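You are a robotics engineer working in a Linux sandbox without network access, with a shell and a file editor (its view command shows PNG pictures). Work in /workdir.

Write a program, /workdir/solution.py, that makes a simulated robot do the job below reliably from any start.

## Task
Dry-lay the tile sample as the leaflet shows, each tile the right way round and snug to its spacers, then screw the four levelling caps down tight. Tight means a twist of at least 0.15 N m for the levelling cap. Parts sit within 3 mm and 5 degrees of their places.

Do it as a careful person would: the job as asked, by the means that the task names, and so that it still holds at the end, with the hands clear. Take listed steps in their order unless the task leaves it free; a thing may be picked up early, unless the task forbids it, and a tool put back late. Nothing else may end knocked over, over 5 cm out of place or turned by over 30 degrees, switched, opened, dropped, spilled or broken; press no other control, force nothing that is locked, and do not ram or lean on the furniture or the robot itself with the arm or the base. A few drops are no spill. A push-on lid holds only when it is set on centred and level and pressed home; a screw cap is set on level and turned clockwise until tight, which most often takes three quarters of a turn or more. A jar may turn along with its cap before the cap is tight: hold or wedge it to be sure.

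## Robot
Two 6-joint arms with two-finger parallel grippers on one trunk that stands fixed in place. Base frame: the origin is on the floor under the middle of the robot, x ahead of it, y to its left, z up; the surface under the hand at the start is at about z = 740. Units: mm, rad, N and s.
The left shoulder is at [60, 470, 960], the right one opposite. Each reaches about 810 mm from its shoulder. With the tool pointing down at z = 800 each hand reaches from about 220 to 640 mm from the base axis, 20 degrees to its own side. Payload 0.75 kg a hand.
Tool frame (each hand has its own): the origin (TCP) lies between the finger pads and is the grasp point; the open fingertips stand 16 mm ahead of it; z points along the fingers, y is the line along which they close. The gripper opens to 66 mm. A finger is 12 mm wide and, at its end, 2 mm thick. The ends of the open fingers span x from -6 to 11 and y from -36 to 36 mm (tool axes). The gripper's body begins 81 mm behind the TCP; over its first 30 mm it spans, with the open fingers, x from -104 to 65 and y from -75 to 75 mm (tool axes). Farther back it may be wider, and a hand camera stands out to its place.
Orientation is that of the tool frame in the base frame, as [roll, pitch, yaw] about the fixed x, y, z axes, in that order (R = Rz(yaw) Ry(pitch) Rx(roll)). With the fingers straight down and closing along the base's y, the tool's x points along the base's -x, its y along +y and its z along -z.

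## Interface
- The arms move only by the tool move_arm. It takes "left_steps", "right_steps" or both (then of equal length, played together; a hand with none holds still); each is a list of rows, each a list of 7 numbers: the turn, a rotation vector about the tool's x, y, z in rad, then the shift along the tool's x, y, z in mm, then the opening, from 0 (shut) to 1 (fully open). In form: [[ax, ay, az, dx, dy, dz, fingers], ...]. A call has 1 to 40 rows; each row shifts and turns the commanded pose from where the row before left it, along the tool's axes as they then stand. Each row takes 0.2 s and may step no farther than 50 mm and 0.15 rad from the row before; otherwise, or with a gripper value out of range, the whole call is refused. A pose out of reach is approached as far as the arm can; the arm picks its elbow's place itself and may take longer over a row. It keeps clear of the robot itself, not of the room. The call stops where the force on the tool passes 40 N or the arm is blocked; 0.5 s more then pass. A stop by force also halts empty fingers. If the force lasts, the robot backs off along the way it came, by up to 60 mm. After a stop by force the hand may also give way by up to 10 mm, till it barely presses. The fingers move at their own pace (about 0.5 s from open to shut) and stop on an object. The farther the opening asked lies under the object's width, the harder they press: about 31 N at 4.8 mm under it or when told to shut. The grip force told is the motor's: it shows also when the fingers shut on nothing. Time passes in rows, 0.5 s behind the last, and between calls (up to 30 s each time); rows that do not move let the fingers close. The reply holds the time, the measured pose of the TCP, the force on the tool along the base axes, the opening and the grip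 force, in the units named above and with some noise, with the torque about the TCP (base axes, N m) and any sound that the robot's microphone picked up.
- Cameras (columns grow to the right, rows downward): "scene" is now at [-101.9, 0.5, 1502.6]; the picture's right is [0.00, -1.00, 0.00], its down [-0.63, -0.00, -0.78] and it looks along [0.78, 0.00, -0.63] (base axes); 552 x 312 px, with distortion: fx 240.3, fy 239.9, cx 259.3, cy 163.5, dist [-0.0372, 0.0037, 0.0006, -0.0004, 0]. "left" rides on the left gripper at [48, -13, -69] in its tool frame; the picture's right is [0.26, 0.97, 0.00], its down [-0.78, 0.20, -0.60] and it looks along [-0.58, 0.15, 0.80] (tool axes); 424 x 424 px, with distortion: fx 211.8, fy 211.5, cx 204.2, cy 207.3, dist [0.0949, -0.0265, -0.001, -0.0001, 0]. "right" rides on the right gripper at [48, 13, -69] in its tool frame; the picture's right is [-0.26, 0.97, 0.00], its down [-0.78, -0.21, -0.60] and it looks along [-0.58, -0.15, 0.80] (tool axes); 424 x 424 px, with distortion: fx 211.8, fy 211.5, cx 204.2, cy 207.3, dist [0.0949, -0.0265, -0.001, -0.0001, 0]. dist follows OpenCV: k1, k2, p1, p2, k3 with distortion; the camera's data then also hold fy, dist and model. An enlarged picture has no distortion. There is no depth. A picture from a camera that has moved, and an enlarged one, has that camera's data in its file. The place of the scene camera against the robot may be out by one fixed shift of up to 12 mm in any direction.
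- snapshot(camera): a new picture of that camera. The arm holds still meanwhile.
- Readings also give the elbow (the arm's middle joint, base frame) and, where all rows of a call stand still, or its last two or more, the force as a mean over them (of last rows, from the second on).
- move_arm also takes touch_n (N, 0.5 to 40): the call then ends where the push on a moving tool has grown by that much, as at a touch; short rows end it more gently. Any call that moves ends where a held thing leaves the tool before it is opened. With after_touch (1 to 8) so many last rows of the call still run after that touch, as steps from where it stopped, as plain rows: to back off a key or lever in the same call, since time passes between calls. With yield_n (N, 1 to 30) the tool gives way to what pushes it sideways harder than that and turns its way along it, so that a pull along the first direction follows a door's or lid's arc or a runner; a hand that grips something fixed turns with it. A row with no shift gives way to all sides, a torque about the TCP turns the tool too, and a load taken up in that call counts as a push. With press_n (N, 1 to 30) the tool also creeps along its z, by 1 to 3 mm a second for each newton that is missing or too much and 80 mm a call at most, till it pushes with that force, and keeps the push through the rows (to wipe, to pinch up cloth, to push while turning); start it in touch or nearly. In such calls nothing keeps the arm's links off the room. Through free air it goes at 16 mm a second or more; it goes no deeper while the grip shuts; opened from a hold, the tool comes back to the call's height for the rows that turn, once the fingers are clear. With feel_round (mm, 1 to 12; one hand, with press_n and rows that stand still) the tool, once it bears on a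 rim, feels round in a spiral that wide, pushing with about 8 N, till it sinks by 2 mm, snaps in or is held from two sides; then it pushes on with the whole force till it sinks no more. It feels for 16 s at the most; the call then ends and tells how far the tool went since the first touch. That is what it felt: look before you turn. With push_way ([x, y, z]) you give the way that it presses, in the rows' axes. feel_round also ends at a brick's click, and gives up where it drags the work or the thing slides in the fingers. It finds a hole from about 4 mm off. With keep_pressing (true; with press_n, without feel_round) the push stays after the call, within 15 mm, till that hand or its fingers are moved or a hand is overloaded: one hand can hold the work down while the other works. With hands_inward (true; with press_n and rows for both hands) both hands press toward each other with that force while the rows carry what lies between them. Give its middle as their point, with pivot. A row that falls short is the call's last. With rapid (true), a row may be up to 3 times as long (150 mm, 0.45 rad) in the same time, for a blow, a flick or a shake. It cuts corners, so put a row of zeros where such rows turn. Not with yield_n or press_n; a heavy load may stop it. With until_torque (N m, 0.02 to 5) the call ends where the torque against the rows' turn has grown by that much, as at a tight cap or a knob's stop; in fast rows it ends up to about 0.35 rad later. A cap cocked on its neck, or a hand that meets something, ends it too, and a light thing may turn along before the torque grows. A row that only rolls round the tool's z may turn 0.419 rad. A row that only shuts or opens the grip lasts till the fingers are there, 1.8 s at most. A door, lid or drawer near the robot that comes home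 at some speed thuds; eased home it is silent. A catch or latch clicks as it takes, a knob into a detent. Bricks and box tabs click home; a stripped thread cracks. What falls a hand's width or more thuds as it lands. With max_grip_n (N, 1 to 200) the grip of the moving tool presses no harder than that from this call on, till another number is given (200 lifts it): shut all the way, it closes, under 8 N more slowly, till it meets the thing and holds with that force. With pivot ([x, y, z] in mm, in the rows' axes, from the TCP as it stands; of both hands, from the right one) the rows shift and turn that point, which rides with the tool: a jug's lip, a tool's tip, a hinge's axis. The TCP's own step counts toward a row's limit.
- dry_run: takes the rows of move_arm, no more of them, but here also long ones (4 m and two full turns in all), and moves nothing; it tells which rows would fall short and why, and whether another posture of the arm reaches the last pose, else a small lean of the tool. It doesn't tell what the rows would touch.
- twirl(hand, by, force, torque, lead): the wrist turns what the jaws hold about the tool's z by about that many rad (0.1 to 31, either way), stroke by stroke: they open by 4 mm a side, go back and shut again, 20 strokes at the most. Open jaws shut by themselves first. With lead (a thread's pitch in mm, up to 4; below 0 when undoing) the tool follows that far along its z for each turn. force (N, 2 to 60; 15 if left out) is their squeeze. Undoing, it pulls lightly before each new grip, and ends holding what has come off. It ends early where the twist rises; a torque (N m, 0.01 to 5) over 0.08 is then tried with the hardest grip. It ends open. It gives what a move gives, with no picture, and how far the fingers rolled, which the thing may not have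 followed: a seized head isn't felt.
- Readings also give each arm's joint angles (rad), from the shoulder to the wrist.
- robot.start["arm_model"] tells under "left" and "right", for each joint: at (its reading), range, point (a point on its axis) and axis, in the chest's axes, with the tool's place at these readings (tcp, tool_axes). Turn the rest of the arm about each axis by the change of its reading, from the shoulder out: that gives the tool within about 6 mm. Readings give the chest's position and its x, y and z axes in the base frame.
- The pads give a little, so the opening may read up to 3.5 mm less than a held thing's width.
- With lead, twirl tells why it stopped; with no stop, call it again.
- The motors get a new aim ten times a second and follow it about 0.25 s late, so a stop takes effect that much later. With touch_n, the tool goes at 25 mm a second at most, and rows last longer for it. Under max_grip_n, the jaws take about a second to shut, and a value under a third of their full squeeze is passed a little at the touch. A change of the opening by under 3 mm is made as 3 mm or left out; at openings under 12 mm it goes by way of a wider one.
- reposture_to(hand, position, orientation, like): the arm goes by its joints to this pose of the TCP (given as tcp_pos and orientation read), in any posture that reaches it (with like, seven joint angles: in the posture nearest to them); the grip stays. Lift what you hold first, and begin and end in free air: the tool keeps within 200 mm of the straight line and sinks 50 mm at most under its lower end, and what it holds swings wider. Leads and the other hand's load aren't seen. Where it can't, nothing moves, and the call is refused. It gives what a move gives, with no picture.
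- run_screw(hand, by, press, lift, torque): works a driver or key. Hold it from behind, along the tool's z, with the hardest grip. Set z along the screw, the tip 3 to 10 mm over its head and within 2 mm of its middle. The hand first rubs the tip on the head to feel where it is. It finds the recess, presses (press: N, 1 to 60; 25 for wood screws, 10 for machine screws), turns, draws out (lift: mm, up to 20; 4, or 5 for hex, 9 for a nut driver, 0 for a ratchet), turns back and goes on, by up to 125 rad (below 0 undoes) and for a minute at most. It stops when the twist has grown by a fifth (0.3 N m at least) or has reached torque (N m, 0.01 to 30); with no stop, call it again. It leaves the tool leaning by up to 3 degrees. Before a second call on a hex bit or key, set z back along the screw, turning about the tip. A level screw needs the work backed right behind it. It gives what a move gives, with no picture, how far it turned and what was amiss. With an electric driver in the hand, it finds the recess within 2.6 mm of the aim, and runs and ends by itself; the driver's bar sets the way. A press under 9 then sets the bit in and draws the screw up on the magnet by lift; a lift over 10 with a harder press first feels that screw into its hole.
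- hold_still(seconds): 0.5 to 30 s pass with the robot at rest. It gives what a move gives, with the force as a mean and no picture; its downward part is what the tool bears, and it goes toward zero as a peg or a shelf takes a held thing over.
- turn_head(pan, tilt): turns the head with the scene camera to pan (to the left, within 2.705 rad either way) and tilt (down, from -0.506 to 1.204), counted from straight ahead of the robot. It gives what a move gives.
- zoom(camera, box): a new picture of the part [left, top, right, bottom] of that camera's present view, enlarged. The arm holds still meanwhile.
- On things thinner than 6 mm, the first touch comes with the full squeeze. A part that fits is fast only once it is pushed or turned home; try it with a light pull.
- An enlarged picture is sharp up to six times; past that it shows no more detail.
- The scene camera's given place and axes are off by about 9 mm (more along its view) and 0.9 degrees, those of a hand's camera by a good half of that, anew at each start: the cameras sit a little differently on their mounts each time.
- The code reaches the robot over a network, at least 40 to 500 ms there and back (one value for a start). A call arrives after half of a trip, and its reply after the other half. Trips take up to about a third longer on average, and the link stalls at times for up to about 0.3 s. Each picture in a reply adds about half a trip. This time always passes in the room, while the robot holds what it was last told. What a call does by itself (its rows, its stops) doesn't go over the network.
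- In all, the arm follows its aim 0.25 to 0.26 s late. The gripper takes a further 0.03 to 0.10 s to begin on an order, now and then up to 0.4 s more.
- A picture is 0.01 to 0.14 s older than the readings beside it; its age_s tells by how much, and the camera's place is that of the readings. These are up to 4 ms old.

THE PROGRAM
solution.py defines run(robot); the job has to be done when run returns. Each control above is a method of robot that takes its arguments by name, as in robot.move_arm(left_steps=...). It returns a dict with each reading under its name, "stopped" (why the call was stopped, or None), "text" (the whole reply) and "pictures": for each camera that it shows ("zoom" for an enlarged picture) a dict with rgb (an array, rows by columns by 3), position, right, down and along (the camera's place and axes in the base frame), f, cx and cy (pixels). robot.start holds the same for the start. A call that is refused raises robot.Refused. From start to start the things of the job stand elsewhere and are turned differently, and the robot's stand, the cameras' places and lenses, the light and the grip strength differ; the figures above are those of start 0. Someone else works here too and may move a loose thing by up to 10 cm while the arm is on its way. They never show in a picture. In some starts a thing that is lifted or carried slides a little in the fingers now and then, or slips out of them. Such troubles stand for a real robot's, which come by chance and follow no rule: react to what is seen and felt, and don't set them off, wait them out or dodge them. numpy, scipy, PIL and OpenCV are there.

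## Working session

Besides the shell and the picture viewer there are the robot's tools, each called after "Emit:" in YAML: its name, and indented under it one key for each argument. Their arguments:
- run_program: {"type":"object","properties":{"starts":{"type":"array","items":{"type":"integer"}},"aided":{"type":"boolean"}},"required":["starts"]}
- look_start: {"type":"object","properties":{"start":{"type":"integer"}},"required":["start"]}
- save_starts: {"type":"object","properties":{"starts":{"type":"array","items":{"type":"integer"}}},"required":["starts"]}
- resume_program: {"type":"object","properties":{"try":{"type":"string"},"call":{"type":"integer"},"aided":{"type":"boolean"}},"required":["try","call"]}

Start 0 reads:
clock: 0.0
left_tcp_pos: [323.4, 143.3, 1044.3]
left_orientation: [3.124, -0.014, 3.138]
left_force: [0.8, 0.8, -0.1]
left_ft_torque: [-0.05, -0.03, 0.02]
left_grip_width: 66.0
left_finger_force: 0.0
left_joint angles: [0.892, 0.222, 0.0, 1.335, 0.0, 1.607, 0.888]
left_elbow: [138.0, 373.0, 1240.1]
right_tcp_pos: [325.4, -136.4, 1013.7]
right_orientation: [-3.124, -0.014, -3.138]
right_force: [-0.2, -0.6, -0.8]
right_ft_torque: [0.02, -0.04, 0.01]
right_grip_width: 66.0
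right_finger_force: 0.1
right_joint angles: [0.899, 0.25, 0.0, 1.396, 0.002, 1.518, 0.894]
right_elbow: [142.2, -366.8, 1235.8]
chest position: [-0.3, 0.1, 960.1]
chest axes: [[1.0, -0.0004, 0.0], [0.0004, 1.0, 0.0], [0.0, 0.0, 1.0]]
head pan, tilt: [0.005, 0.677]
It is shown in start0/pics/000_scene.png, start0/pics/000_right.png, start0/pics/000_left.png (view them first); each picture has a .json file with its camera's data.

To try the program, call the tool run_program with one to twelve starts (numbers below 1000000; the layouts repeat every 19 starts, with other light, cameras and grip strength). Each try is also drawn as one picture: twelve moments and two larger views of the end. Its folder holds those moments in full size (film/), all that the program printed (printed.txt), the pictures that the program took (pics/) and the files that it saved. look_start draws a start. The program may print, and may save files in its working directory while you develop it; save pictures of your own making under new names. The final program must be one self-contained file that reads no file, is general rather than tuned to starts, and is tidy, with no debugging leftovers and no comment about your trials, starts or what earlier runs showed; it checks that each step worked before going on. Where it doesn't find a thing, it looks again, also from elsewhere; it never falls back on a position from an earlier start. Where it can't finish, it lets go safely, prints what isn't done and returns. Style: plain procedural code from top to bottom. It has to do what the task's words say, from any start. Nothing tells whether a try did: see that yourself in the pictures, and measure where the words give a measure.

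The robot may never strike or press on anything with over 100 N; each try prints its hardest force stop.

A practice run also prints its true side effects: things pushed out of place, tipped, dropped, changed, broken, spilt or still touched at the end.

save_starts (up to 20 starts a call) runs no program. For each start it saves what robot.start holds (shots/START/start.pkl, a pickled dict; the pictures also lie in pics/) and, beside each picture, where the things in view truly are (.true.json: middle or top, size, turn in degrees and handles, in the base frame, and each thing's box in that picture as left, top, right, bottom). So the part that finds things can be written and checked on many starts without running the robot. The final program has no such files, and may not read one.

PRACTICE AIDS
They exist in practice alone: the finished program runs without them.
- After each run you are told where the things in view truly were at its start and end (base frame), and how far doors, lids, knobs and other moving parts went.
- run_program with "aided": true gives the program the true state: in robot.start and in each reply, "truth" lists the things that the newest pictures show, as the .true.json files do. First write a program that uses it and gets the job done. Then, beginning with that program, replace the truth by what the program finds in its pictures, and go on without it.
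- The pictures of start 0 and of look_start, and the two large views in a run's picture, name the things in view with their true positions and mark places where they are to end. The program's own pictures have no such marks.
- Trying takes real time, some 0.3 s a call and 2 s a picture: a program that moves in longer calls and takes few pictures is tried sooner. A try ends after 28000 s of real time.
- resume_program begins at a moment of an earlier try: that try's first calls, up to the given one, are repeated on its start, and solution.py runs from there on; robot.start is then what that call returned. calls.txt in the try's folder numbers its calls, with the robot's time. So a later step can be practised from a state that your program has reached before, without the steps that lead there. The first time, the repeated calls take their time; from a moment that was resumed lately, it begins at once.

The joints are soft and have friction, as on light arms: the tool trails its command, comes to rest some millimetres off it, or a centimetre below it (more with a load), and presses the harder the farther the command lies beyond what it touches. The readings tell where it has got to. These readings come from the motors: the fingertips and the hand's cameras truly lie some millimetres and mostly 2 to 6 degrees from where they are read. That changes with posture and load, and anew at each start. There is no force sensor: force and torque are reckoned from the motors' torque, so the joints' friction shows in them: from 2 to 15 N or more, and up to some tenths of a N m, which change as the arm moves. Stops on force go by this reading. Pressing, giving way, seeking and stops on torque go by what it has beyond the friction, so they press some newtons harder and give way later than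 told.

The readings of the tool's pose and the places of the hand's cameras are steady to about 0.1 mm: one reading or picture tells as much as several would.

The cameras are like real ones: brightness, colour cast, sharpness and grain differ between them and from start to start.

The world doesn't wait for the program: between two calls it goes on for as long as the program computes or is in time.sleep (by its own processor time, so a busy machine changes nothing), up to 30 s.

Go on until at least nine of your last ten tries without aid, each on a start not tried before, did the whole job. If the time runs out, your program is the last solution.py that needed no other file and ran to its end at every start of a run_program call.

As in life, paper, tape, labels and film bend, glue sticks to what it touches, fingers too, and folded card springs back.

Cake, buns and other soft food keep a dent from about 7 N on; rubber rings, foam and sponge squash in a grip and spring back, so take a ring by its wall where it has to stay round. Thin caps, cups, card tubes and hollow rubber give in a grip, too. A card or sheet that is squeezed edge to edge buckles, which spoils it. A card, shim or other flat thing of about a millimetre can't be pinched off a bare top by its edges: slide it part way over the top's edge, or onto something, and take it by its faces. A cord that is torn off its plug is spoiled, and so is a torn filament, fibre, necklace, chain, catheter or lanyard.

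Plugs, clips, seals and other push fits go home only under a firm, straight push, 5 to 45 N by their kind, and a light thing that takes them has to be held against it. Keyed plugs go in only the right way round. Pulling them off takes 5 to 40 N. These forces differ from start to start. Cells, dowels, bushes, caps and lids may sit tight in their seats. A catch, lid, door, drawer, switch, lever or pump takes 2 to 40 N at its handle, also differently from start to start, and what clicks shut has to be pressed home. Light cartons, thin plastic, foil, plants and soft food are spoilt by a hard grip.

```bash
cd /workdir; ls -laR . | head -50; cat start0/pics/*.json; nproc; free -g; python3 -c "import cv2, scipy, numpy; print(cv2.__version__, scipy.__version__, numpy.__version__)"; pip list 2>/dev/null
```

```text
.:
total 16
drwxr-xr-x  4 agent agent 4096 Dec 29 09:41 .
drwxr-xr-x 22 root  root  4096 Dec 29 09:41 ..
drwxr-xr-x  2 agent agent 4096 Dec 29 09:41 pics
drwxr-xr-x  3 agent agent 4096 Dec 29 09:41 start0

./pics:
total 8
drwxr-xr-x 2 agent agent 4096 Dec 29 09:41 .
drwxr-xr-x 4 agent agent 4096 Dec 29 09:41 ..

./start0:
total 12
drwxr-xr-x 3 agent agent 4096 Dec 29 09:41 .
drwxr-xr-x 4 agent agent 4096 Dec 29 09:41 ..
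drwxr-xr-x 2 agent agent 4096 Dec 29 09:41 pics

./start0/pics:
total 732
drwxr-xr-x 2 agent agent   4096 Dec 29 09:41 .
drwxr-xr-x 3 agent agent   4096 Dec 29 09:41 ..
-rw-r--r-- 1 agent agent    274 Jan  1  1970 000_left.json
-rw-r--r-- 1 agent agent 252614 Jan  1  1970 000_left.png
-rw-r--r-- 1 agent agent    278 Jan  1  1970 000_right.json
-rw-r--r-- 1 agent agent 242375 Jan  1  1970 000_right.png
-rw-r--r-- 1 agent agent    271 Jan  1  1970 000_scene.json
-rw-r--r-- 1 agent agent 227188 Jan  1  1970 000_scene.png
{"position": [276.1, 129.0, 1113.9], "right": [-0.251, 0.9678, 0.0197], "down": [0.7849, 0.1916, 0.5891], "along": [0.5664, 0.1634, -0.8078], "f": 211.8, "cx": 204.2, "cy": 207.3, "fy": 211.5, "dist": [0.0949, -0.0265, -0.001, -0.0001, 0], "model": "radial", "age_s": 0.134}{"position": [278.4, -123.4, 1084.3], "right": [0.2525, 0.9674, -0.0209], "down": [0.7849, -0.1921, 0.5891], "along": [0.5659, -0.1652, -0.8078], "f": 211.8, "cx": 204.2, "cy": 207.3, "fy": 211.5, "dist": [0.0949, -0.0265, -0.001, -0.0001, 0], "model": "radial", "age_s": 0.119}{"position": [-101.9, 0.5, 1502.6], "right": [0.0044, -1.0, 0.0], "down": [-0.6261, -0.0028, -0.7797], "along": [0.7797, 0.0035, -0.6261], "f": 240.3, "cx": 259.3, "cy": 163.5, "fy": 239.9, "dist": [-0.0372, 0.0037, 0.0006, -0.0004, 0], "model": "radial", "age_s": 0.119}2
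               total        used        free      shared  buff/cache   available
Mem:               3           0           3           0           0           3
Swap:              0           0           0
4.12.0 1.16.1 2.3.5
```

View /workdir/start0/pics/000_scene.png

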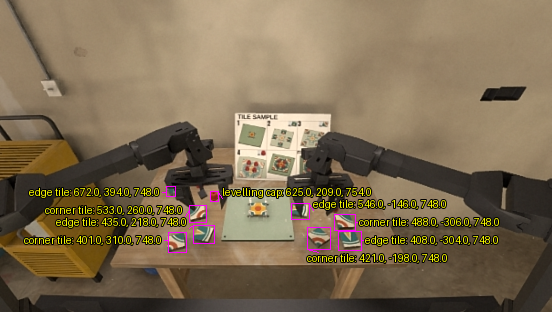

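View /workdir/start0/pics/000_right.png

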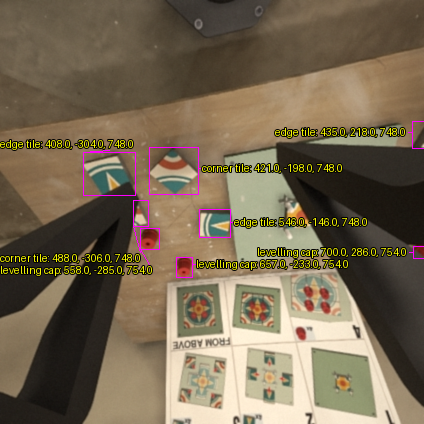

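View /workdir/start0/pics/000_left.png

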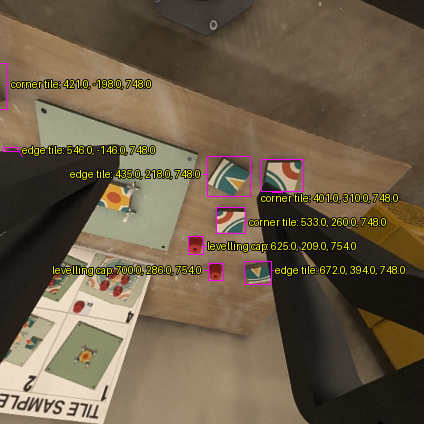

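Emit:
save_starts:
  starts: [0,1,2,3,4,5,6,7,8,9,10,11,12,13,14,15,16,17,18]

```text
shots/0: start.pkl, pics/000_scene.true.json, pics/000_right.true.json, pics/000_left.true.json
shots/1: start.pkl, pics/000_scene.true.json, pics/000_right.true.json, pics/000_left.true.json
shots/2: start.pkl, pics/000_scene.true.json, pics/000_right.true.json, pics/000_left.true.json
shots/3: start.pkl, pics/000_scene.true.json, pics/000_right.true.json, pics/000_left.true.json
shots/4: start.pkl, pics/000_scene.true.json, pics/000_right.true.json, pics/000_left.true.json
shots/5: start.pkl, pics/000_scene.true.json, pics/000_right.true.json, pics/000_left.true.json
shots/6: start.pkl, pics/000_scene.true.json, pics/000_right.true.json, pics/000_left.true.json
shots/7: start.pkl, pics/000_scene.true.json, pics/000_right.true.json, pics/000_left.true.json
shots/8: start.pkl, pics/000_scene.true.json, pics/000_right.true.json, pics/000_left.true.json
shots/9: start.pkl, pics/000_scene.true.json, pics/000_right.true.json, pics/000_left.true.json
shots/10: start.pkl, pics/000_scene.true.json, pics/000_right.true.json, pics/000_left.true.json
shots/11: start.pkl, pics/000_scene.true.json, pics/000_right.true.json, pics/000_left.true.json
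shots/12: start.pkl, pics/000_scene.true.json, pics/000_right.true.json, pics/000_left.true.json
shots/13: start.pkl, pics/000_scene.true.json, pics/000_right.true.json, pics/000_left.true.json
shots/14: start.pkl, pics/000_scene.true.json, pics/000_right.true.json, pics/000_left.true.json
shots/15: start.pkl, pics/000_scene.true.json, pics/000_right.true.json, pics/000_left.true.json
shots/16: start.pkl, pics/000_scene.true.json, pics/000_right.true.json, pics/000_left.true.json
shots/17: start.pkl, pics/000_scene.true.json, pics/000_right.true.json, pics/000_left.true.json
shots/18: start.pkl, pics/000_scene.true.json, pics/000_right.true.json, pics/000_left.true.json
```

Emit:
look_start:
  start: 1

```text
clock: 0.0
left_tcp_pos: [348.8, 53.8, 1013.7]
left_orientation: [3.122, -0.014, 3.136]
left_force: [1.2, 0.2, 0.5]
left_ft_torque: [0.01, 0.0, 0.02]
left_grip_width: 66.0
left_finger_force: 0.0
left_joint angles: [0.963, 0.576, 0.0, 0.881, 0.0, 1.709, 0.958]
left_elbow: [181.9, 294.9, 1178.8]
right_tcp_pos: [321.0, -268.3, 1077.6]
right_orientation: [-3.131, -0.014, -3.14]
right_force: [0.8, 0.6, -0.5]
right_ft_torque: [0.04, -0.03, 0.0]
right_grip_width: 66.0
right_finger_force: 0.2
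right_joint angles: [0.658, -0.084, 0.0, 1.611, 0.0, 1.634, 0.654]
right_elbow: [86.9, -449.1, 1264.1]
chest position: [0.0, 0.1, 960.1]
chest axes: [[1.0, -0.0004, 0.0], [0.0004, 1.0, 0.0], [0.0, 0.0, 1.0]]
head pan, tilt: [0.208, 1.051]
pictures: runs/002_start1/pics/000_scene.png, runs/002_start1/pics/000_right.png, runs/002_start1/pics/000_left.png
```

```bash
cd /workdir; cat shots/0/pics/000_scene.true.json; echo; cat shots/0/pics/000_left.true.json; echo; python3 -c "
import pickle
s=pickle.load(open('shots/0/start.pkl','rb'))
for k,v in s.items():
    if k=='pictures':
        for c,p in v.items(): print(c,{a:(b if a!='rgb' else b.shape) for a,b in p.items()})
    else: print(k,':',v)
"; ls shots/0/pics
```

```text
{"time_s": 0.0, "things": [{"name": "edge tile", "centre": [435.0, 218.0, 748.0], "size": [58.0, 58.0, 16.0], "yaw": 168.0, "tilt": 0, "foot_top_z": [740.0, 756.0], "box": [193, 225, 214, 243]}, {"name": "corner tile", "centre": [401.0, 310.0, 748.0], "size": [58.0, 58.0, 16.0], "yaw": 108.0, "tilt": 0, "foot_top_z": [740.0, 756.0], "box": [168, 232, 186, 252]}, {"name": "edge tile", "centre": [408.0, -304.0, 748.0], "size": [58.0, 58.0, 16.0], "yaw": 94.0, "tilt": 0, "foot_top_z": [740.0, 756.0], "box": [338, 231, 361, 250]}, {"name": "corner tile", "centre": [421.0, -198.0, 748.0], "size": [58.0, 58.0, 16.0], "yaw": 124.0, "tilt": 0, "foot_top_z": [740.0, 756.0], "box": [307, 227, 330, 249]}, {"name": "edge tile", "centre": [672.0, 394.0, 748.0], "size": [58.0, 58.0, 16.0], "yaw": -53.0, "tilt": 0, "foot_top_z": [740.0, 756.0], "box": [166, 186, 175, 196]}, {"name": "corner tile", "centre": [533.0, 260.0, 748.0], "size": [58.0, 58.0, 16.0], "yaw": -163.0, "tilt": 0, "foot_top_z": [740.0, 756.0], "box": [189, 205, 206, 222]}, {"name": "edge tile", "centre":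 [546.0, -146.0, 748.0], "size": [58.0, 58.0, 16.0], "yaw": 166.0, "tilt": 0, "foot_top_z": [740.0, 756.0], "box": [291, 203, 309, 219]}, {"name": "corner tile", "centre": [488.0, -306.0, 748.0], "size": [58.0, 58.0, 16.0], "yaw": 93.0, "tilt": 0, "foot_top_z": [740.0, 756.0], "box": [334, 214, 355, 230]}, {"name": "levelling cap", "centre": [700.0, 286.0, 754.0], "size": [36.0, 36.0, 28.0], "yaw": -130.0, "tilt": 0, "foot_top_z": [740.0, 768.0]}, {"name": "levelling cap", "centre": [625.0, 209.0, 754.0], "size": [36.0, 36.0, 28.0], "yaw": 114.0, "tilt": 0, "foot_top_z": [740.0, 768.0], "box": [210, 191, 218, 201]}, {"name": "levelling cap", "centre": [558.0, -285.0, 754.0], "size": [36.0, 36.0, 28.0], "yaw": 114.0, "tilt": 0, "foot_top_z": [740.0, 768.0]}, {"name": "levelling cap", "centre": [657.0, -233.0, 754.0], "size": [36.0, 36.0, 28.0], "yaw": -34.0, "tilt": 0, "foot_top_z": [740.0, 768.0]}]}
{"time_s": 0.0, "things": [{"name": "edge tile", "centre": [435.0, 218.0, 748.0], "size": [58.0, 58.0, 16.0], "yaw": 168.0, "tilt": 0, "foot_top_z": [740.0, 756.0], "box": [207, 156, 250, 196]}, {"name": "corner tile", "centre": [401.0, 310.0, 748.0], "size": [58.0, 58.0, 16.0], "yaw": 108.0, "tilt": 0, "foot_top_z": [740.0, 756.0], "box": [261, 159, 303, 191]}, {"name": "edge tile", "centre": [408.0, -304.0, 748.0], "size": [58.0, 58.0, 16.0], "yaw": 94.0, "tilt": 0, "foot_top_z": [740.0, 756.0]}, {"name": "corner tile", "centre": [421.0, -198.0, 748.0], "size": [58.0, 58.0, 16.0], "yaw": 124.0, "tilt": 0, "foot_top_z": [740.0, 756.0], "box": [-21, 63, 7, 109]}, {"name": "edge tile", "centre": [672.0, 394.0, 748.0], "size": [58.0, 58.0, 16.0], "yaw": -53.0, "tilt": 0, "foot_top_z": [740.0, 756.0], "box": [244, 261, 271, 284]}, {"name": "corner tile", "centre": [533.0, 260.0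, 748.0], "size": [58.0, 58.0, 16.0], "yaw": -163.0, "tilt": 0, "foot_top_z": [740.0, 756.0], "box": [216, 207, 245, 233]}, {"name": "edge tile", "centre": [546.0, -146.0, 748.0], "size": [58.0, 58.0, 16.0], "yaw": 166.0, "tilt": 0, "foot_top_z": [740.0, 756.0], "box": [3, 147, 18, 151]}, {"name": "corner tile", "centre": [488.0, -306.0, 748.0], "size": [58.0, 58.0, 16.0], "yaw": 93.0, "tilt": 0, "foot_top_z": [740.0, 756.0]}, {"name": "levelling cap", "centre": [700.0, 286.0, 754.0], "size": [36.0, 36.0, 28.0], "yaw": -130.0, "tilt": 0, "foot_top_z": [740.0, 768.0], "box": [208, 263, 223, 280]}, {"name": "levelling cap", "centre": [625.0, 209.0, 754.0], "size": [36.0, 36.0, 28.0], "yaw": 114.0, "tilt": 0, "foot_top_z": [740.0, 768.0], "box": [188, 236, 203, 254]}, {"name": "levelling cap", "centre": [558.0, -285.0, 754.0], "size": [36.0, 36.0, 28.0], "yaw": 114.0, "tilt": 0, "foot_top_z": [740.0, 768.0]}, {"name": "levelling cap", "centre": [657.0, -233.0, 754.0], "size": [36.0, 36.0, 28.0], "yaw": -34.0, "tilt": 0, "foot_top_z": [740.0, 768.0]}]}
stopped : None
text : clock: 0.0
left_tcp_pos: [323.4, 143.3, 1044.3]
left_orientation: [3.124, -0.014, 3.138]
left_force: [0.8, 0.8, -0.1]
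left_ft_torque: [-0.05, -0.03, 0.02]
left_grip_width: 66.0
left_finger_force: 0.0
left_joint angles: [0.892, 0.222, 0.0, 1.335, 0.0, 1.607, 0.888]
left_elbow: [138.0, 373.0, 1240.1]
right_tcp_pos: [325.4, -136.4, 1013.7]
right_orientation: [-3.124, -0.014, -3.138]
right_force: [-0.2, -0.6, -0.8]
right_ft_torque: [0.02, -0.04, 0.01]
right_grip_width: 66.0
right_finger_force: 0.1
right_joint angles: [0.899, 0.25, 0.0, 1.396, 0.002, 1.518, 0.894]
right_elbow: [142.2, -366.8, 1235.8]
chest position: [-0.3, 0.1, 960.1]
chest axes: [[1.0, -0.0004, 0.0], [0.0004, 1.0, 0.0], [0.0, 0.0, 1.0]]
head pan, tilt: [0.005, 0.677]
clock : 0.0
left_tcp_pos : [323.4, 143.3, 1044.3]
left_orientation : [3.124, -0.014, 3.138]
left_force : [0.8, 0.8, -0.1]
left_ft_torque : [-0.05, -0.03, 0.02]
left_grip_width : 66.0
left_finger_force : 0.0
left_joint angles : [0.892, 0.222, 0.0, 1.335, 0.0, 1.607, 0.888]
left_elbow : [138.0, 373.0, 1240.1]
right_tcp_pos : [325.4, -136.4, 1013.7]
right_orientation : [-3.124, -0.014, -3.138]
right_force : [-0.2, -0.6, -0.8]
right_ft_torque : [0.02, -0.04, 0.01]
right_grip_width : 66.0
right_finger_force : 0.1
right_joint angles : [0.899, 0.25, 0.0, 1.396, 0.002, 1.518, 0.894]
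right_elbow : [142.2, -366.8, 1235.8]
chest position : [-0.3, 0.1, 960.1]
chest axes : [[1.0, -0.0004, 0.0], [0.0004, 1.0, 0.0], [0.0, 0.0, 1.0]]
head pan, tilt : [0.005, 0.677]
scene {'position': array([-1.0190e+02,  5.0000e-01,  1.5026e+03]), 'right': array([ 0.0044, -1.    ,  0.    ]), 'down': array([-0.6261, -0.0028, -0.7797]), 'along': array([ 0.7797,  0.0035, -0.6261]), 'f': 240.3, 'cx': 259.3, 'cy': 163.5, 'fy': 239.9, 'dist': array([-0.0372,  0.0037,  0.0006, -0.0004,  0.    ]), 'model': 'radial', 'age_s': 0.119, 'rgb': (312, 552, 3)}
right {'position': array([ 278.4, -123.4, 1084.3]), 'right': array([ 0.2525,  0.9674, -0.0209]), 'down': array([ 0.7849, -0.1921,  0.5891]), 'along': array([ 0.5659, -0.1652, -0.8078]), 'f': 211.8, 'cx': 204.2, 'cy': 207.3, 'fy': 211.5, 'dist': array([ 0.0949, -0.0265, -0.001 , -0.0001,  0.    ]), 'model': 'radial', 'age_s': 0.119, 'rgb': (424, 424, 3)}
left {'position': array([ 276.1,  129. , 1113.9]), 'right': array([-0.251 ,  0.9678,  0.0197]), 'down': array([0.7849, 0.1916, 0.5891]), 'along': array([ 0.5664,  0.1634, -0.8078]), 'f': 211.8, 'cx': 204.2, 'cy': 207.3, 'fy': 211.5, 'dist': array([ 0.0949, -0.0265, -0.001 , -0.0001,  0.    ]), 'model': 'radial', 'age_s': 0.134, 'rgb': (424, 424, 3)}
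arm_model : {'left': {'at': [0.89221, 0.22183, 0.0, 1.335, 0.00035, 1.60762, 0.88767], 'range': [[-3.05433, 3.05433], [-1.81514, 1.22173], [0.0, 0.0], [0.03491, 3.10669], [-3.05433, 3.05433], [-1.8326, 2.19911], [-3.05433, 3.05433]], 'point': [[60.0, 470.0, -48.0], [60.0, 470.0, 0.0], [60.0, 470.0, 0.0], [137.9, 373.4, 279.6], [263.4, 217.7, 282.4], [326.2, 139.9, 283.8], [324.7, 141.7, 179.0]], 'axis': [[0.0, 0.0, -1.0], [0.7784, 0.6277, 0.0], [0.0, 0.0, 0.0], [0.7784, 0.6277, 0.0], [-0.6277, 0.7783, -0.014], [0.7784, 0.6277, -0.0003], [0.0145, -0.0175, 0.9997]], 'slides': [False, False, False, False, False, False, False], 'tcp': [323.4, 143.4, 84.1], 'tool_axes': [[-0.9999, 0.0036, 0.0138], [0.0039, 0.9998, 0.0174], [-0.0137, 0.0175, -0.9998]]}, 'right': {'at': [0.8985, 0.24923, 0.0, 1.39696, 0.00087, 1.51791, 0.89308], 'range': [[-3.05433, 3.05433], [-1.81514, 1.22173], [0.0, 0.0], [0.03491, 3.10669], [-3.05433, 3.05433], [-1.8326, 2.19911], [-3.05433, 3.05433]], 'point': [[60.0, -470.0, -48.1], [60.0, -470.0, 0.0], [60.0, -470.0, 0.0], [142.0, -367.0, 276.1], [266.2, -210.9, 261.0], [328.3, -132.9, 253.4], [326.7, -134.7, 148.7]], 'axis': [[0.0, 0.0, 1.0], [-0.7824, 0.6227, 0.0], [0.0, 0.0, 0.0], [-0.7824, 0.6227, 0.0], [0.621, 0.7802, -0.0753], [-0.7824, 0.6228, 0.0009], [-0.0148, -0.0171, -0.9997]], 'slides': [False, False, False, False, False, False, False], 'tcp': [325.4, -136.3, 53.8], 'tool_axes': [[-0.9999, -0.0045, 0.0141], [-0.0047, 0.9998, -0.017], [-0.014, -0.0171, -0.9998]]}}
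000_left.json
000_left.png
000_left.true.json
000_right.json
000_right.png
000_right.true.json
000_scene.json
000_scene.png
000_scene.true.json
```

View /workdir/runs/002_start1/pics/000_scene.png

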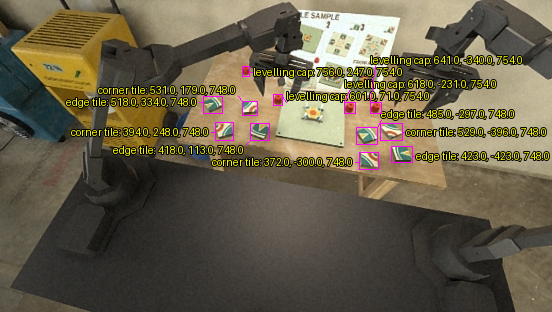

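```bash
cd /workdir; cat > list.py <<'E'
import json,pickle,numpy as np
from PIL import Image
ims=[]
for s in range(19):
    st=pickle.load(open(f'shots/{s}/start.pkl','rb'))
    th={}
    for c in ['scene','left','right']:
        for t in json.load(open(f'shots/{s}/pics/000_{c}.true.json'))['things']:
            th[(t['name'],tuple(t['centre']))]=t
    print(s,st['left_tcp_pos'],st['right_tcp_pos'],st['head pan, tilt'],st['pictures']['scene']['position'],st['pictures']['scene']['f'], st['pictures']['left']['f'], st['chest position'])
    for n in sorted(set(k[0] for k in th)):
        print('   ',n,[ (int(t['centre'][0]),int(t['centre'][1]),int(t['centre'][2]),int(t['yaw'])) for k,t in th.items() if k[0]==n], set(tuple(t['size']) for k,t in th.items() if k[0]==n))
    ims.append(st['pictures']['scene']['rgb'])
ims.append(ims[0]*0)
Image.fromarray(np.vstack([np.hstack(ims[i*3:i*3+3]) for i in range(3)])).save('m1.png')
ims.append(ims[0]*0)
Image.fromarray(np.vstack([np.hstack(ims[9+i*3:9+i*3+3]) for i in range(4)])).save('m2.png')
E
python3 list.py
```

```text
0 [323.4, 143.3, 1044.3] [325.4, -136.4, 1013.7] [0.005, 0.677] [-1.0190e+02  5.0000e-01  1.5026e+03] 240.3 211.8 [-0.3, 0.1, 960.1]
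    corner tile [(401, 310, 748, 108), (421, -198, 748, 124), (533, 260, 748, -163), (488, -306, 748, 93)] {(58.0, 58.0, 16.0)}
    edge tile [(435, 218, 748, 168), (408, -304, 748, 94), (672, 394, 748, -53), (546, -146, 748, 166)] {(58.0, 58.0, 16.0)}
    levelling cap [(700, 286, 754, -130), (625, 209, 754, 114), (558, -285, 754, 114), (657, -233, 754, -34)] {(36.0, 36.0, 28.0)}
1 [348.8, 53.8, 1013.7] [321.0, -268.3, 1077.6] [0.208, 1.051] [-130.    16.2 1467.8] 231.3 211.8 [0.0, 0.1, 960.1]
    corner tile [(394, 248, 748, 30), (372, -300, 748, -89), (531, 179, 748, -162), (529, -396, 748, 127)] {(58.0, 58.0, 16.0)}
    edge tile [(418, 113, 748, 77), (423, -423, 748, 10), (518, 334, 748, -134), (485, -297, 748, -148)] {(58.0, 58.0, 16.0)}
    levelling cap [(756, 247, 754, 89), (601, 71, 754, 59), (618, -231, 754, -63), (641, -340, 754, -88)] {(36.0, 36.0, 28.0)}
2 [320.2, 151.2, 1042.2] [317.1, -156.2, 1052.5] [0.26, 1.04] [-130.    20.6 1468.7] 262.0 211.8 [0.0, -0.0, 960.0]
    corner tile [(430, 331, 748, 89), (422, -177, 748, -104), (557, 234, 748, -24), (525, -345, 748, -53)] {(58.0, 58.0, 16.0)}
    edge tile [(441, 226, 748, -69), (391, -320, 748, -108), (539, 443, 748, 155), (567, -175, 748, -180)] {(58.0, 58.0, 16.0)}
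    levelling cap [(548, 351, 754, -60), (647, 209, 754, 35), (702, -241, 754, -179), (663, -306, 754, -39)] {(36.0, 36.0, 28.0)}
3 [325.2, 138.3, 1013.2] [333.2, -116.1, 1030.8] [-0.271, 0.794] [-112.3  -26.3 1490.7] 247.2 211.8 [0.0, 0.1, 960.1]
    corner tile [(446, 325, 748, -62), (398, -139, 748, -132), (541, 241, 748, -35), (599, -388, 748, -107)] {(58.0, 58.0, 16.0)}
    edge tile [(434, 231, 748, -165), (472, -257, 748, 176), (600, 364, 748, 153), (581, -196, 748, 142)] {(58.0, 58.0, 16.0)}
    levelling cap [(711, 337, 754, 175), (643, 198, 754, -157), (690, -134, 754, -105), (677, -255, 754, 145)] {(36.0, 36.0, 28.0)}
4 [324.4, 141.4, 1007.6] [333.9, -112.4, 998.5] [0.075, 0.859] [-113.4    7.  1484.4] 255.7 211.8 [-0.0, -0.2, 960.1]
    corner tile [(416, 321, 748, -85), (376, -140, 748, -84), (540, 250, 748, 178), (590, -253, 748, -11)] {(58.0, 58.0, 16.0)}
    edge tile [(371, 174, 748, 126), (491, -377, 748, -41), (506, 405, 748, 77), (469, -182, 748, 51)] {(58.0, 58.0, 16.0)}
    levelling cap [(580, 371, 754, -169), (689, 202, 754, 85), (693, -229, 754, -96), (682, -351, 754, 141)] {(36.0, 36.0, 28.0)}
5 [278.9, 77.7, 1050.8] [390.2, -228.7, 1006.7] [-0.099, 0.771] [-107.7   -9.9 1492.9] 259.6 211.8 [-0.0, -0.0, 959.8]
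    corner tile [(512, 308, 748, -91), (390, -330, 748, 35), (554, 162, 748, -5), (510, -451, 748, -154)] {(58.0, 58.0, 16.0)}
    edge tile [(435, 120, 748, -44), (404, -504, 748, 77), (426, 215, 748, -172), (537, -331, 748, 60)] {(58.0, 58.0, 16.0)}
    levelling cap [(607, 334, 754, -64), (558, 84, 754, -37), (663, -248, 754, 63), (729, -368, 754, -161)] {(36.0, 36.0, 28.0)}
6 [328.4, 130.9, 1016.5] [322.4, -144.3, 1034.8] [0.148, 0.801] [-110.3   14.3 1490. ] 274.9 211.8 [-0.1, -0.1, 960.0]
    corner tile [(367, 355, 748, 149), (305, -212, 748, -97), (475, 170, 748, -170), (405, -386, 748, -8)] {(58.0, 58.0, 16.0)}
    edge tile [(362, 140, 748, 0), (280, -299, 748, -126), (465, 259, 748, 119), (399, -243, 748, 118)] {(58.0, 58.0, 16.0)}
    levelling cap [(572, 348, 754, -93), (569, 273, 754, 170), (520, -191, 754, -116), (539, -252, 754, -96)] {(36.0, 36.0, 28.0)}
7 [340.0, 94.8, 967.4] [370.4, -192.4, 1011.9] [-0.272, 0.806] [-113.   -26.3 1489.6] 268.5 211.8 [-0.1, -0.0, 960.2]
    corner tile [(400, 303, 748, 13), (372, -196, 748, 177), (539, 162, 748, -178), (479, -375, 748, -48)] {(58.0, 58.0, 16.0)}
    edge tile [(368, 139, 748, -114), (375, -381, 748, -158), (568, 351, 748, -150), (510, -211, 748, -94)] {(58.0, 58.0, 16.0)}
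    levelling cap [(603, 276, 754, 172), (642, 174, 754, -117), (610, -242, 754, 82), (598, -330, 754, 47)] {(36.0, 36.0, 28.0)}
8 [340.8, 94.6, 1026.1] [352.0, -225.0, 1019.8] [-0.136, 0.834] [-112.3  -13.  1486.8] 245.0 211.8 [-0.0, 0.0, 960.0]
    corner tile [(391, 360, 748, 89), (353, -237, 748, -139), (495, 227, 748, 40), (460, -453, 748, 74)] {(58.0, 58.0, 16.0)}
    edge tile [(363, 166, 748, 59), (389, -340, 748, 32), (556, 355, 748, 94), (487, -210, 748, 101)] {(58.0, 58.0, 16.0)}
    levelling cap [(616, 205, 754, -111), (642, 114, 754, -174), (595, -221, 754, -83), (733, -289, 754, 21)] {(36.0, 36.0, 28.0)}
9 [390.3, 147.1, 967.2] [396.8, -127.1, 967.4] [-0.045, 0.918] [-117.5   -4.1 1479. ] 252.0 211.8 [-0.2, 0.1, 960.1]
    corner tile [(447, 407, 748, -49), (435, -213, 748, -48), (375, 97, 748, 79), (515, -334, 748, 74)] {(58.0, 58.0, 16.0)}
    edge tile [(410, 189, 748, 92), (409, -328, 748, -88), (552, 288, 748, -5), (565, -231, 748, 34)] {(58.0, 58.0, 16.0)}
    levelling cap [(619, 372, 754, 86), (646, 237, 754, -95), (647, -137, 754, 30), (683, -308, 754, -123)] {(36.0, 36.0, 28.0)}
10 [321.1, 148.1, 1034.2] [320.7, -147.6, 999.7] [0.01, 0.906] [-1.1650e+02  9.0000e-01  1.4802e+03] 290.9 211.8 [-0.2, 0.1, 959.9]
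    corner tile [(365, 330, 748, -38), (362, -235, 748, -108), (482, 198, 748, -108), (553, -380, 748, 130)] {(58.0, 58.0, 16.0)}
    edge tile [(358, 186, 748, 146), (370, -387, 748, -30), (492, 328, 748, 78), (556, -254, 748, -111)] {(58.0, 58.0, 16.0)}
    levelling cap [(611, 369, 754, 13), (645, 209, 754, 16), (635, -251, 754, 47), (691, -322, 754, -20)] {(36.0, 36.0, 28.0)}
11 [264.4, 119.0, 1082.6] [331.1, -123.0, 1054.1] [-0.154, 1.004] [-125.1  -12.6 1471.7] 252.7 211.8 [0.1, -0.1, 960.0]
    corner tile [(437, 409, 748, 67), (382, -244, 748, -40), (492, 168, 748, -142), (505, -396, 748, -2)] {(58.0, 58.0, 16.0)}
    edge tile [(382, 210, 748, -22), (414, -426, 748, 89), (392, 307, 748, -156), (481, -256, 748, 5)] {(58.0, 58.0, 16.0)}
    levelling cap [(517, 382, 754, -173), (688, 240, 754, -138), (588, -241, 754, -129), (585, -423, 754, -49)] {(36.0, 36.0, 28.0)}
12 [397.4, 126.9, 967.1] [360.5, -210.1, 1018.8] [0.112, 0.681] [-102.7   11.8 1502.2] 222.9 211.8 [-0.2, -0.1, 959.9]
    corner tile [(367, 291, 748, 86), (445, -292, 748, 89), (481, 212, 748, 70), (502, -392, 748, 62)] {(58.0, 58.0, 16.0)}
    edge tile [(384, 160, 748, -17), (392, -388, 748, -57), (564, 204, 748, 89), (527, -283, 748, 0)] {(58.0, 58.0, 16.0)}
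    levelling cap [(648, 272, 754, -114), (548, 71, 754, -40), (727, -294, 754, 140), (620, -339, 754, 113)] {(36.0, 36.0, 28.0)}
13 [320.9, 148.7, 1014.5] [275.7, -85.3, 1077.9] [0.073, 0.817] [-110.5    7.1 1488.4] 283.5 211.8 [-0.1, -0.0, 960.0]
    corner tile [(425, 291, 748, 95), (399, -202, 748, -149), (531, 257, 748, 3), (544, -328, 748, -177)] {(58.0, 58.0, 16.0)}
    edge tile [(398, 180, 748, -61), (384, -305, 748, 157), (525, 348, 748, 27), (493, -152, 748, 0)] {(58.0, 58.0, 16.0)}
    levelling cap [(679, 316, 754, 133), (661, 217, 754, -166), (712, -140, 754, -179), (620, -164, 754, 176)] {(36.0, 36.0, 28.0)}
14 [355.2, 220.1, 1048.2] [386.3, -156.2, 967.7] [0.073, 1.031] [-126.8    5.9 1469.4] 231.9 211.8 [0.3, 0.1, 960.1]
    corner tile [(411, 447, 748, -86), (407, -143, 748, -24), (573, 235, 748, -65), (567, -274, 748, -155)] {(58.0, 58.0, 16.0)}
    edge tile [(406, 184, 748, -68), (463, -357, 748, 35), (576, 403, 748, 170), (508, -159, 748, 3)] {(58.0, 58.0, 16.0)}
    levelling cap [(671, 372, 754, -95), (711, 225, 754, -51), (638, -173, 754, 155), (649, -283, 754, -129)] {(36.0, 36.0, 28.0)}
15 [341.3, 90.9, 1039.2] [314.9, -160.7, 1091.7] [0.155, 0.764] [-108.1   15.6 1493.6] 282.1 211.8 [0.1, 0.1, 960.0]
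    corner tile [(357, 329, 748, -123), (330, -284, 748, 66), (480, 166, 748, 134), (450, -364, 748, 59)] {(58.0, 58.0, 16.0)}
    edge tile [(360, 216, 748, -95), (337, -394, 748, 138), (545, 356, 748, -15), (449, -201, 748, 166)] {(58.0, 58.0, 16.0)}
    levelling cap [(592, 272, 754, 140), (621, 192, 754, -96), (614, -215, 754, 145), (597, -326, 754, -65)] {(36.0, 36.0, 28.0)}
16 [381.7, 169.1, 967.7] [385.3, -159.0, 967.9] [0.155, 0.798] [-110.1   15.2 1490.3] 227.8 211.8 [-0.0, -0.1, 959.9]
    corner tile [(402, 297, 748, 115), (384, -235, 748, -45), (576, 258, 748, -166), (484, -265, 748, -120)] {(58.0, 58.0, 16.0)}
    edge tile [(423, 183, 748, 177), (467, -404, 748, -36), (423, 395, 748, -114), (577, -232, 748, 79)] {(58.0, 58.0, 16.0)}
    levelling cap [(622, 384, 754, -52), (622, 184, 754, 71), (677, -129, 754, 171), (672, -226, 754, -109)] {(36.0, 36.0, 28.0)}
17 [352.2, 225.4, 1026.0] [322.1, -144.8, 1010.4] [-0.061, 0.827] [-111.1   -5.9 1487.4] 282.0 211.8 [0.1, -0.0, 960.0]
    corner tile [(382, 418, 748, -68), (392, -175, 748, 113), (563, 264, 748, -101), (554, -315, 748, -79)] {(58.0, 58.0, 16.0)}
    edge tile [(414, 321, 748, 156), (477, -410, 748, 79), (559, 373, 748, -47), (576, -184, 748, -77)] {(58.0, 58.0, 16.0)}
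    levelling cap [(675, 368, 754, 174), (656, 194, 754, 26), (637, -273, 754, -169), (725, -349, 754, 72)] {(36.0, 36.0, 28.0)}
18 [314.0, 163.2, 1091.4] [318.6, -152.9, 1030.0] [0.049, 0.764] [-106.9    4.9 1493.6] 272.6 211.8 [-0.1, -0.1, 960.0]
    corner tile [(448, 431, 748, 145), (435, -143, 748, 5), (510, 194, 748, -56), (564, -315, 748, 142)] {(58.0, 58.0, 16.0)}
    edge tile [(405, 190, 748, 75), (473, -349, 748, 92), (524, 310, 748, -86), (554, -144, 748, -86)] {(58.0, 58.0, 16.0)}
    levelling cap [(615, 319, 754, -76), (647, 226, 754, -40), (673, -259, 754, -41), (755, -294, 754, 97)] {(36.0, 36.0, 28.0)}
```

View /workdir/m1.png

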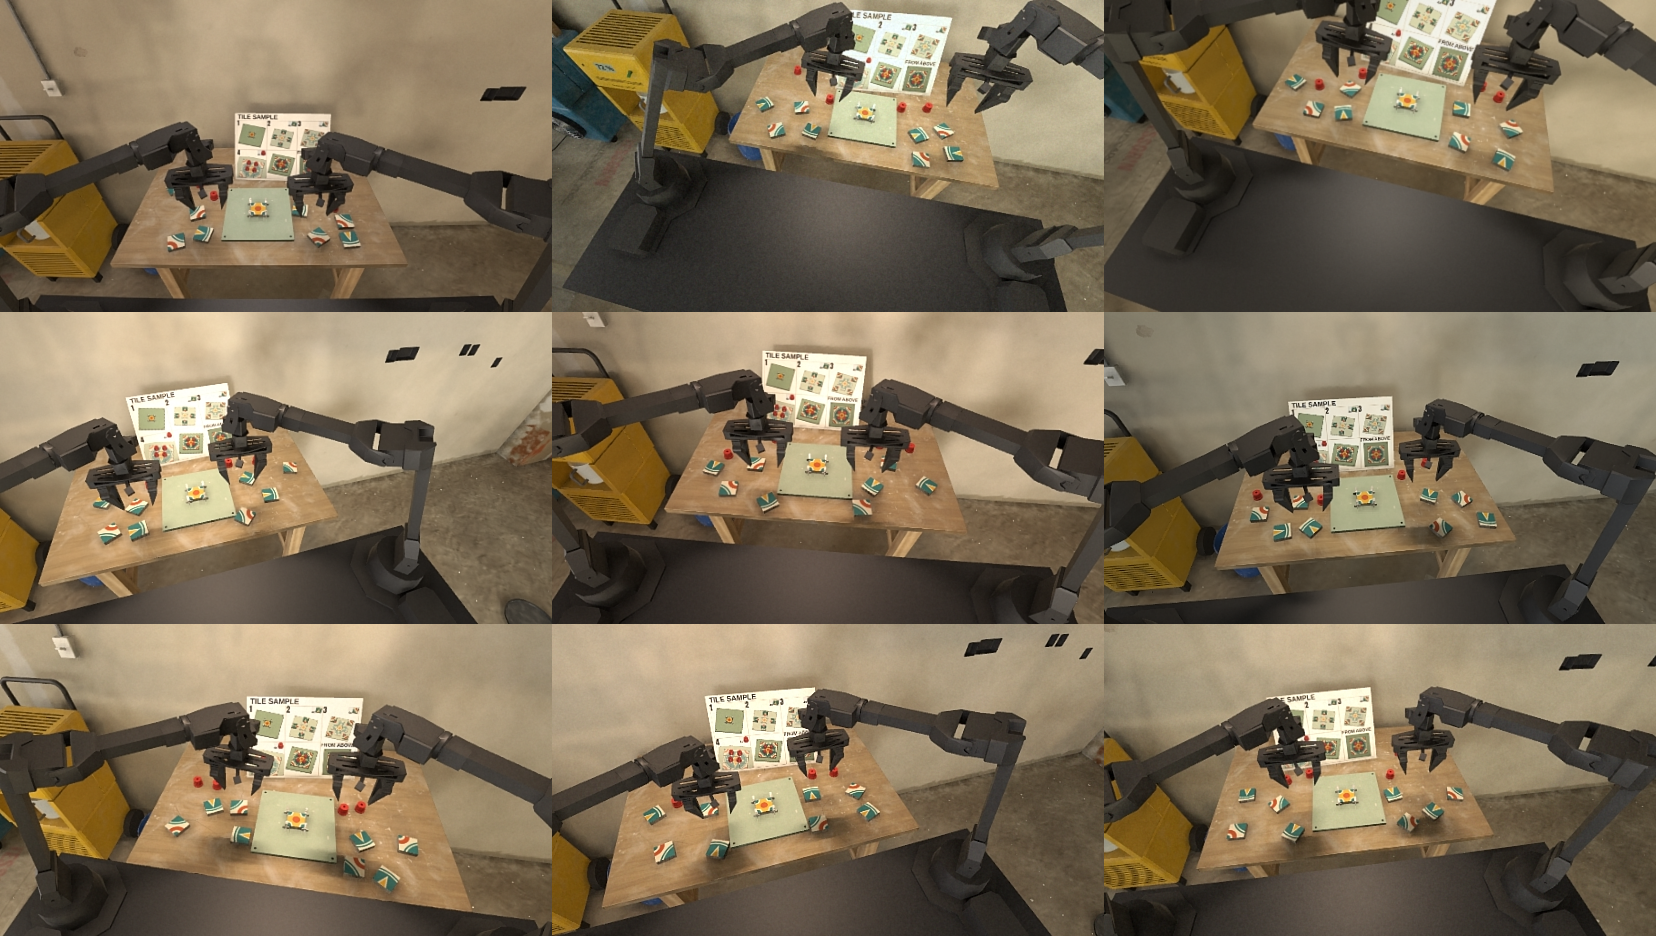

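View /workdir/m2.png

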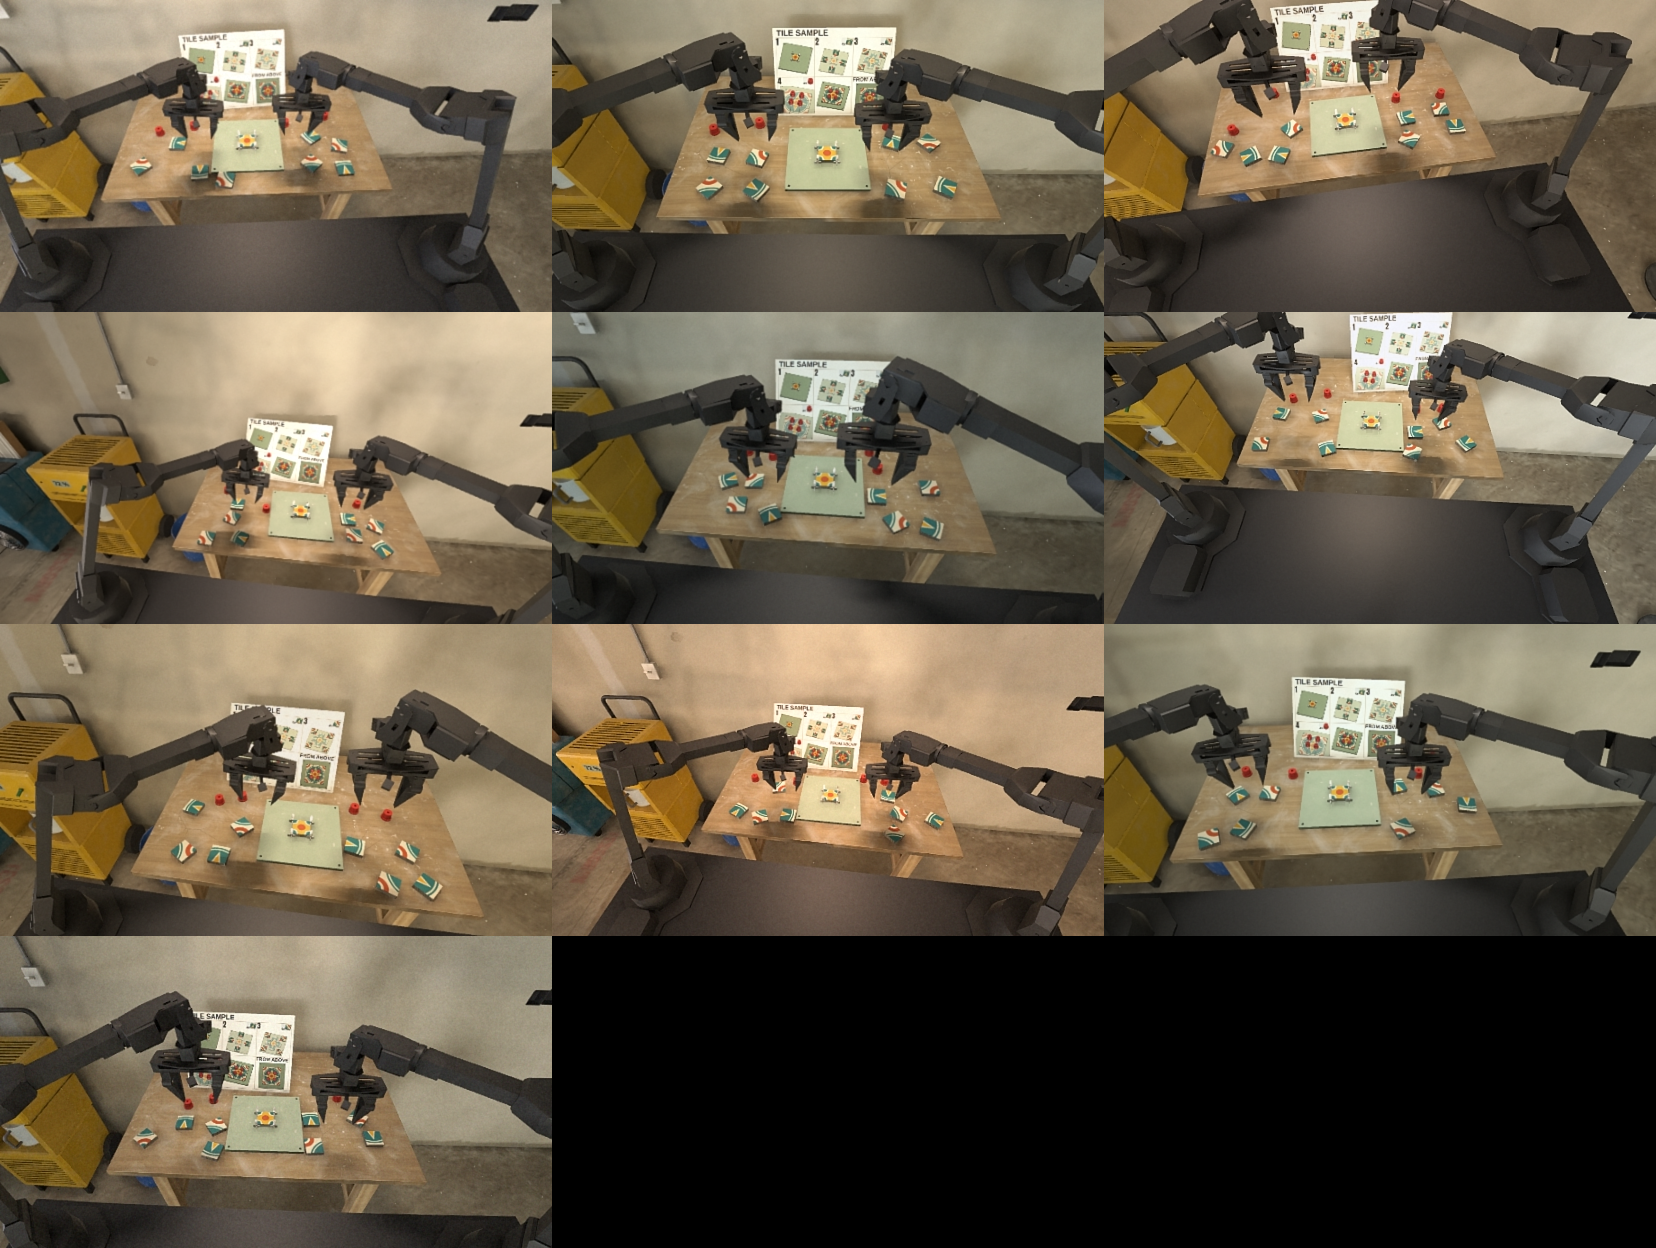

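```bash
cd /workdir; cat > solution.py <<'E'
import numpy as np, pickle
from scipy.spatial.transform import Rotation as Rot
from PIL import Image
np.set_printoptions(precision=2,suppress=True,linewidth=200)
def Rof(o): return Rot.from_euler('xyz',o).as_matrix()
DOWN=np.diag([-1.,1,-1])
def Rz(a): return Rot.from_euler('z',a).as_matrix()
def rows_to(p0,R0,p1,R1,g,step=30,astep=0.12):
    rv=Rot.from_matrix(R0.T@R1).as_rotvec()
    n=int(max(1,np.ceil(np.linalg.norm(p1-p0)/step),np.ceil(np.linalg.norm(rv)/astep)))
    rows=[];R=R0
    for i in range(n):
        d=R.T@((p1-p0)/n)
        rows.append([*(rv/n),*d,g]); R=R@Rot.from_rotvec(rv/n).as_matrix()
    return [[float(x) for x in r] for r in rows]
def run(robot):
    st=robot.start
    cmd={h:(np.array(st[h+'_tcp_pos']),Rof(st[h+'_orientation'])) for h in ('left','right')}
    log=[]
    def go(h,p,R,g=1):
        p=np.array(p,float)
        r=robot.move_arm(**{h+'_steps':rows_to(*cmd[h],p,R,g)})
        cmd[h]=(p,R)
        print(h,'cmd',p,'got',np.array(r[h+'_tcp_pos'])-p,np.degrees(Rot.from_matrix(Rof(r[h+'_orientation'])@R.T).as_rotvec()),r['stopped'],r[h+'_force'],r['clock'],list(r.get('pictures',{})))
        return r
    r=go('left',[300,330,1000],DOWN)
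    print(r['text']); print(r.keys())
    go('right',[300,-330,1000],DOWN)
    r=robot.turn_head(pan=0,tilt=0.8); print(r['text'],list(r.get('pictures',{})))
    r=robot.snapshot(camera='scene'); print(r['text'], r.keys())
    r=robot.zoom(camera='scene',box=[225,75,345,165]); print(r['text'],{k:(v if k!='rgb' else v.shape) for k,v in r['pictures']['zoom'].items()})
    r=robot.zoom(camera='scene',box=[215,150,305,220])
    go('left',[520,20,900],DOWN)
    r=robot.snapshot(camera='left')
    r=robot.zoom(camera='left',box=[100,240,340,424])
    go('left',[480,20,830],DOWN)
    r=robot.snapshot(camera='left')
    r=robot.zoom(camera='left',box=[130,130,330,330]); print(r['text'],{k:(v if k!='rgb' else v.shape) for k,v in r['pictures']['zoom'].items()})
    go('left',[480,20,830],DOWN,0)
    r=robot.snapshot(camera='left')
    go('left',[480,20,830],DOWN,1)
    go('left',[420,240,830],DOWN)
    r=robot.snapshot(camera='left')
    r=robot.zoom(camera='left',box=[0,0,424,424])
    go('left',[590,230,830],DOWN)
    r=robot.snapshot(camera='left')
    r=robot.zoom(camera='left',box=[130,130,330,330])
    for i in range(3):
        r=go('left',[590,230,830],DOWN)
    r=robot.hold_still(seconds=1);print(r['text'])
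    r=robot.dry_run(left_steps=[[0,0,0,-300,0,0,1]]);print(r)
E
```

```text
(no output)
```

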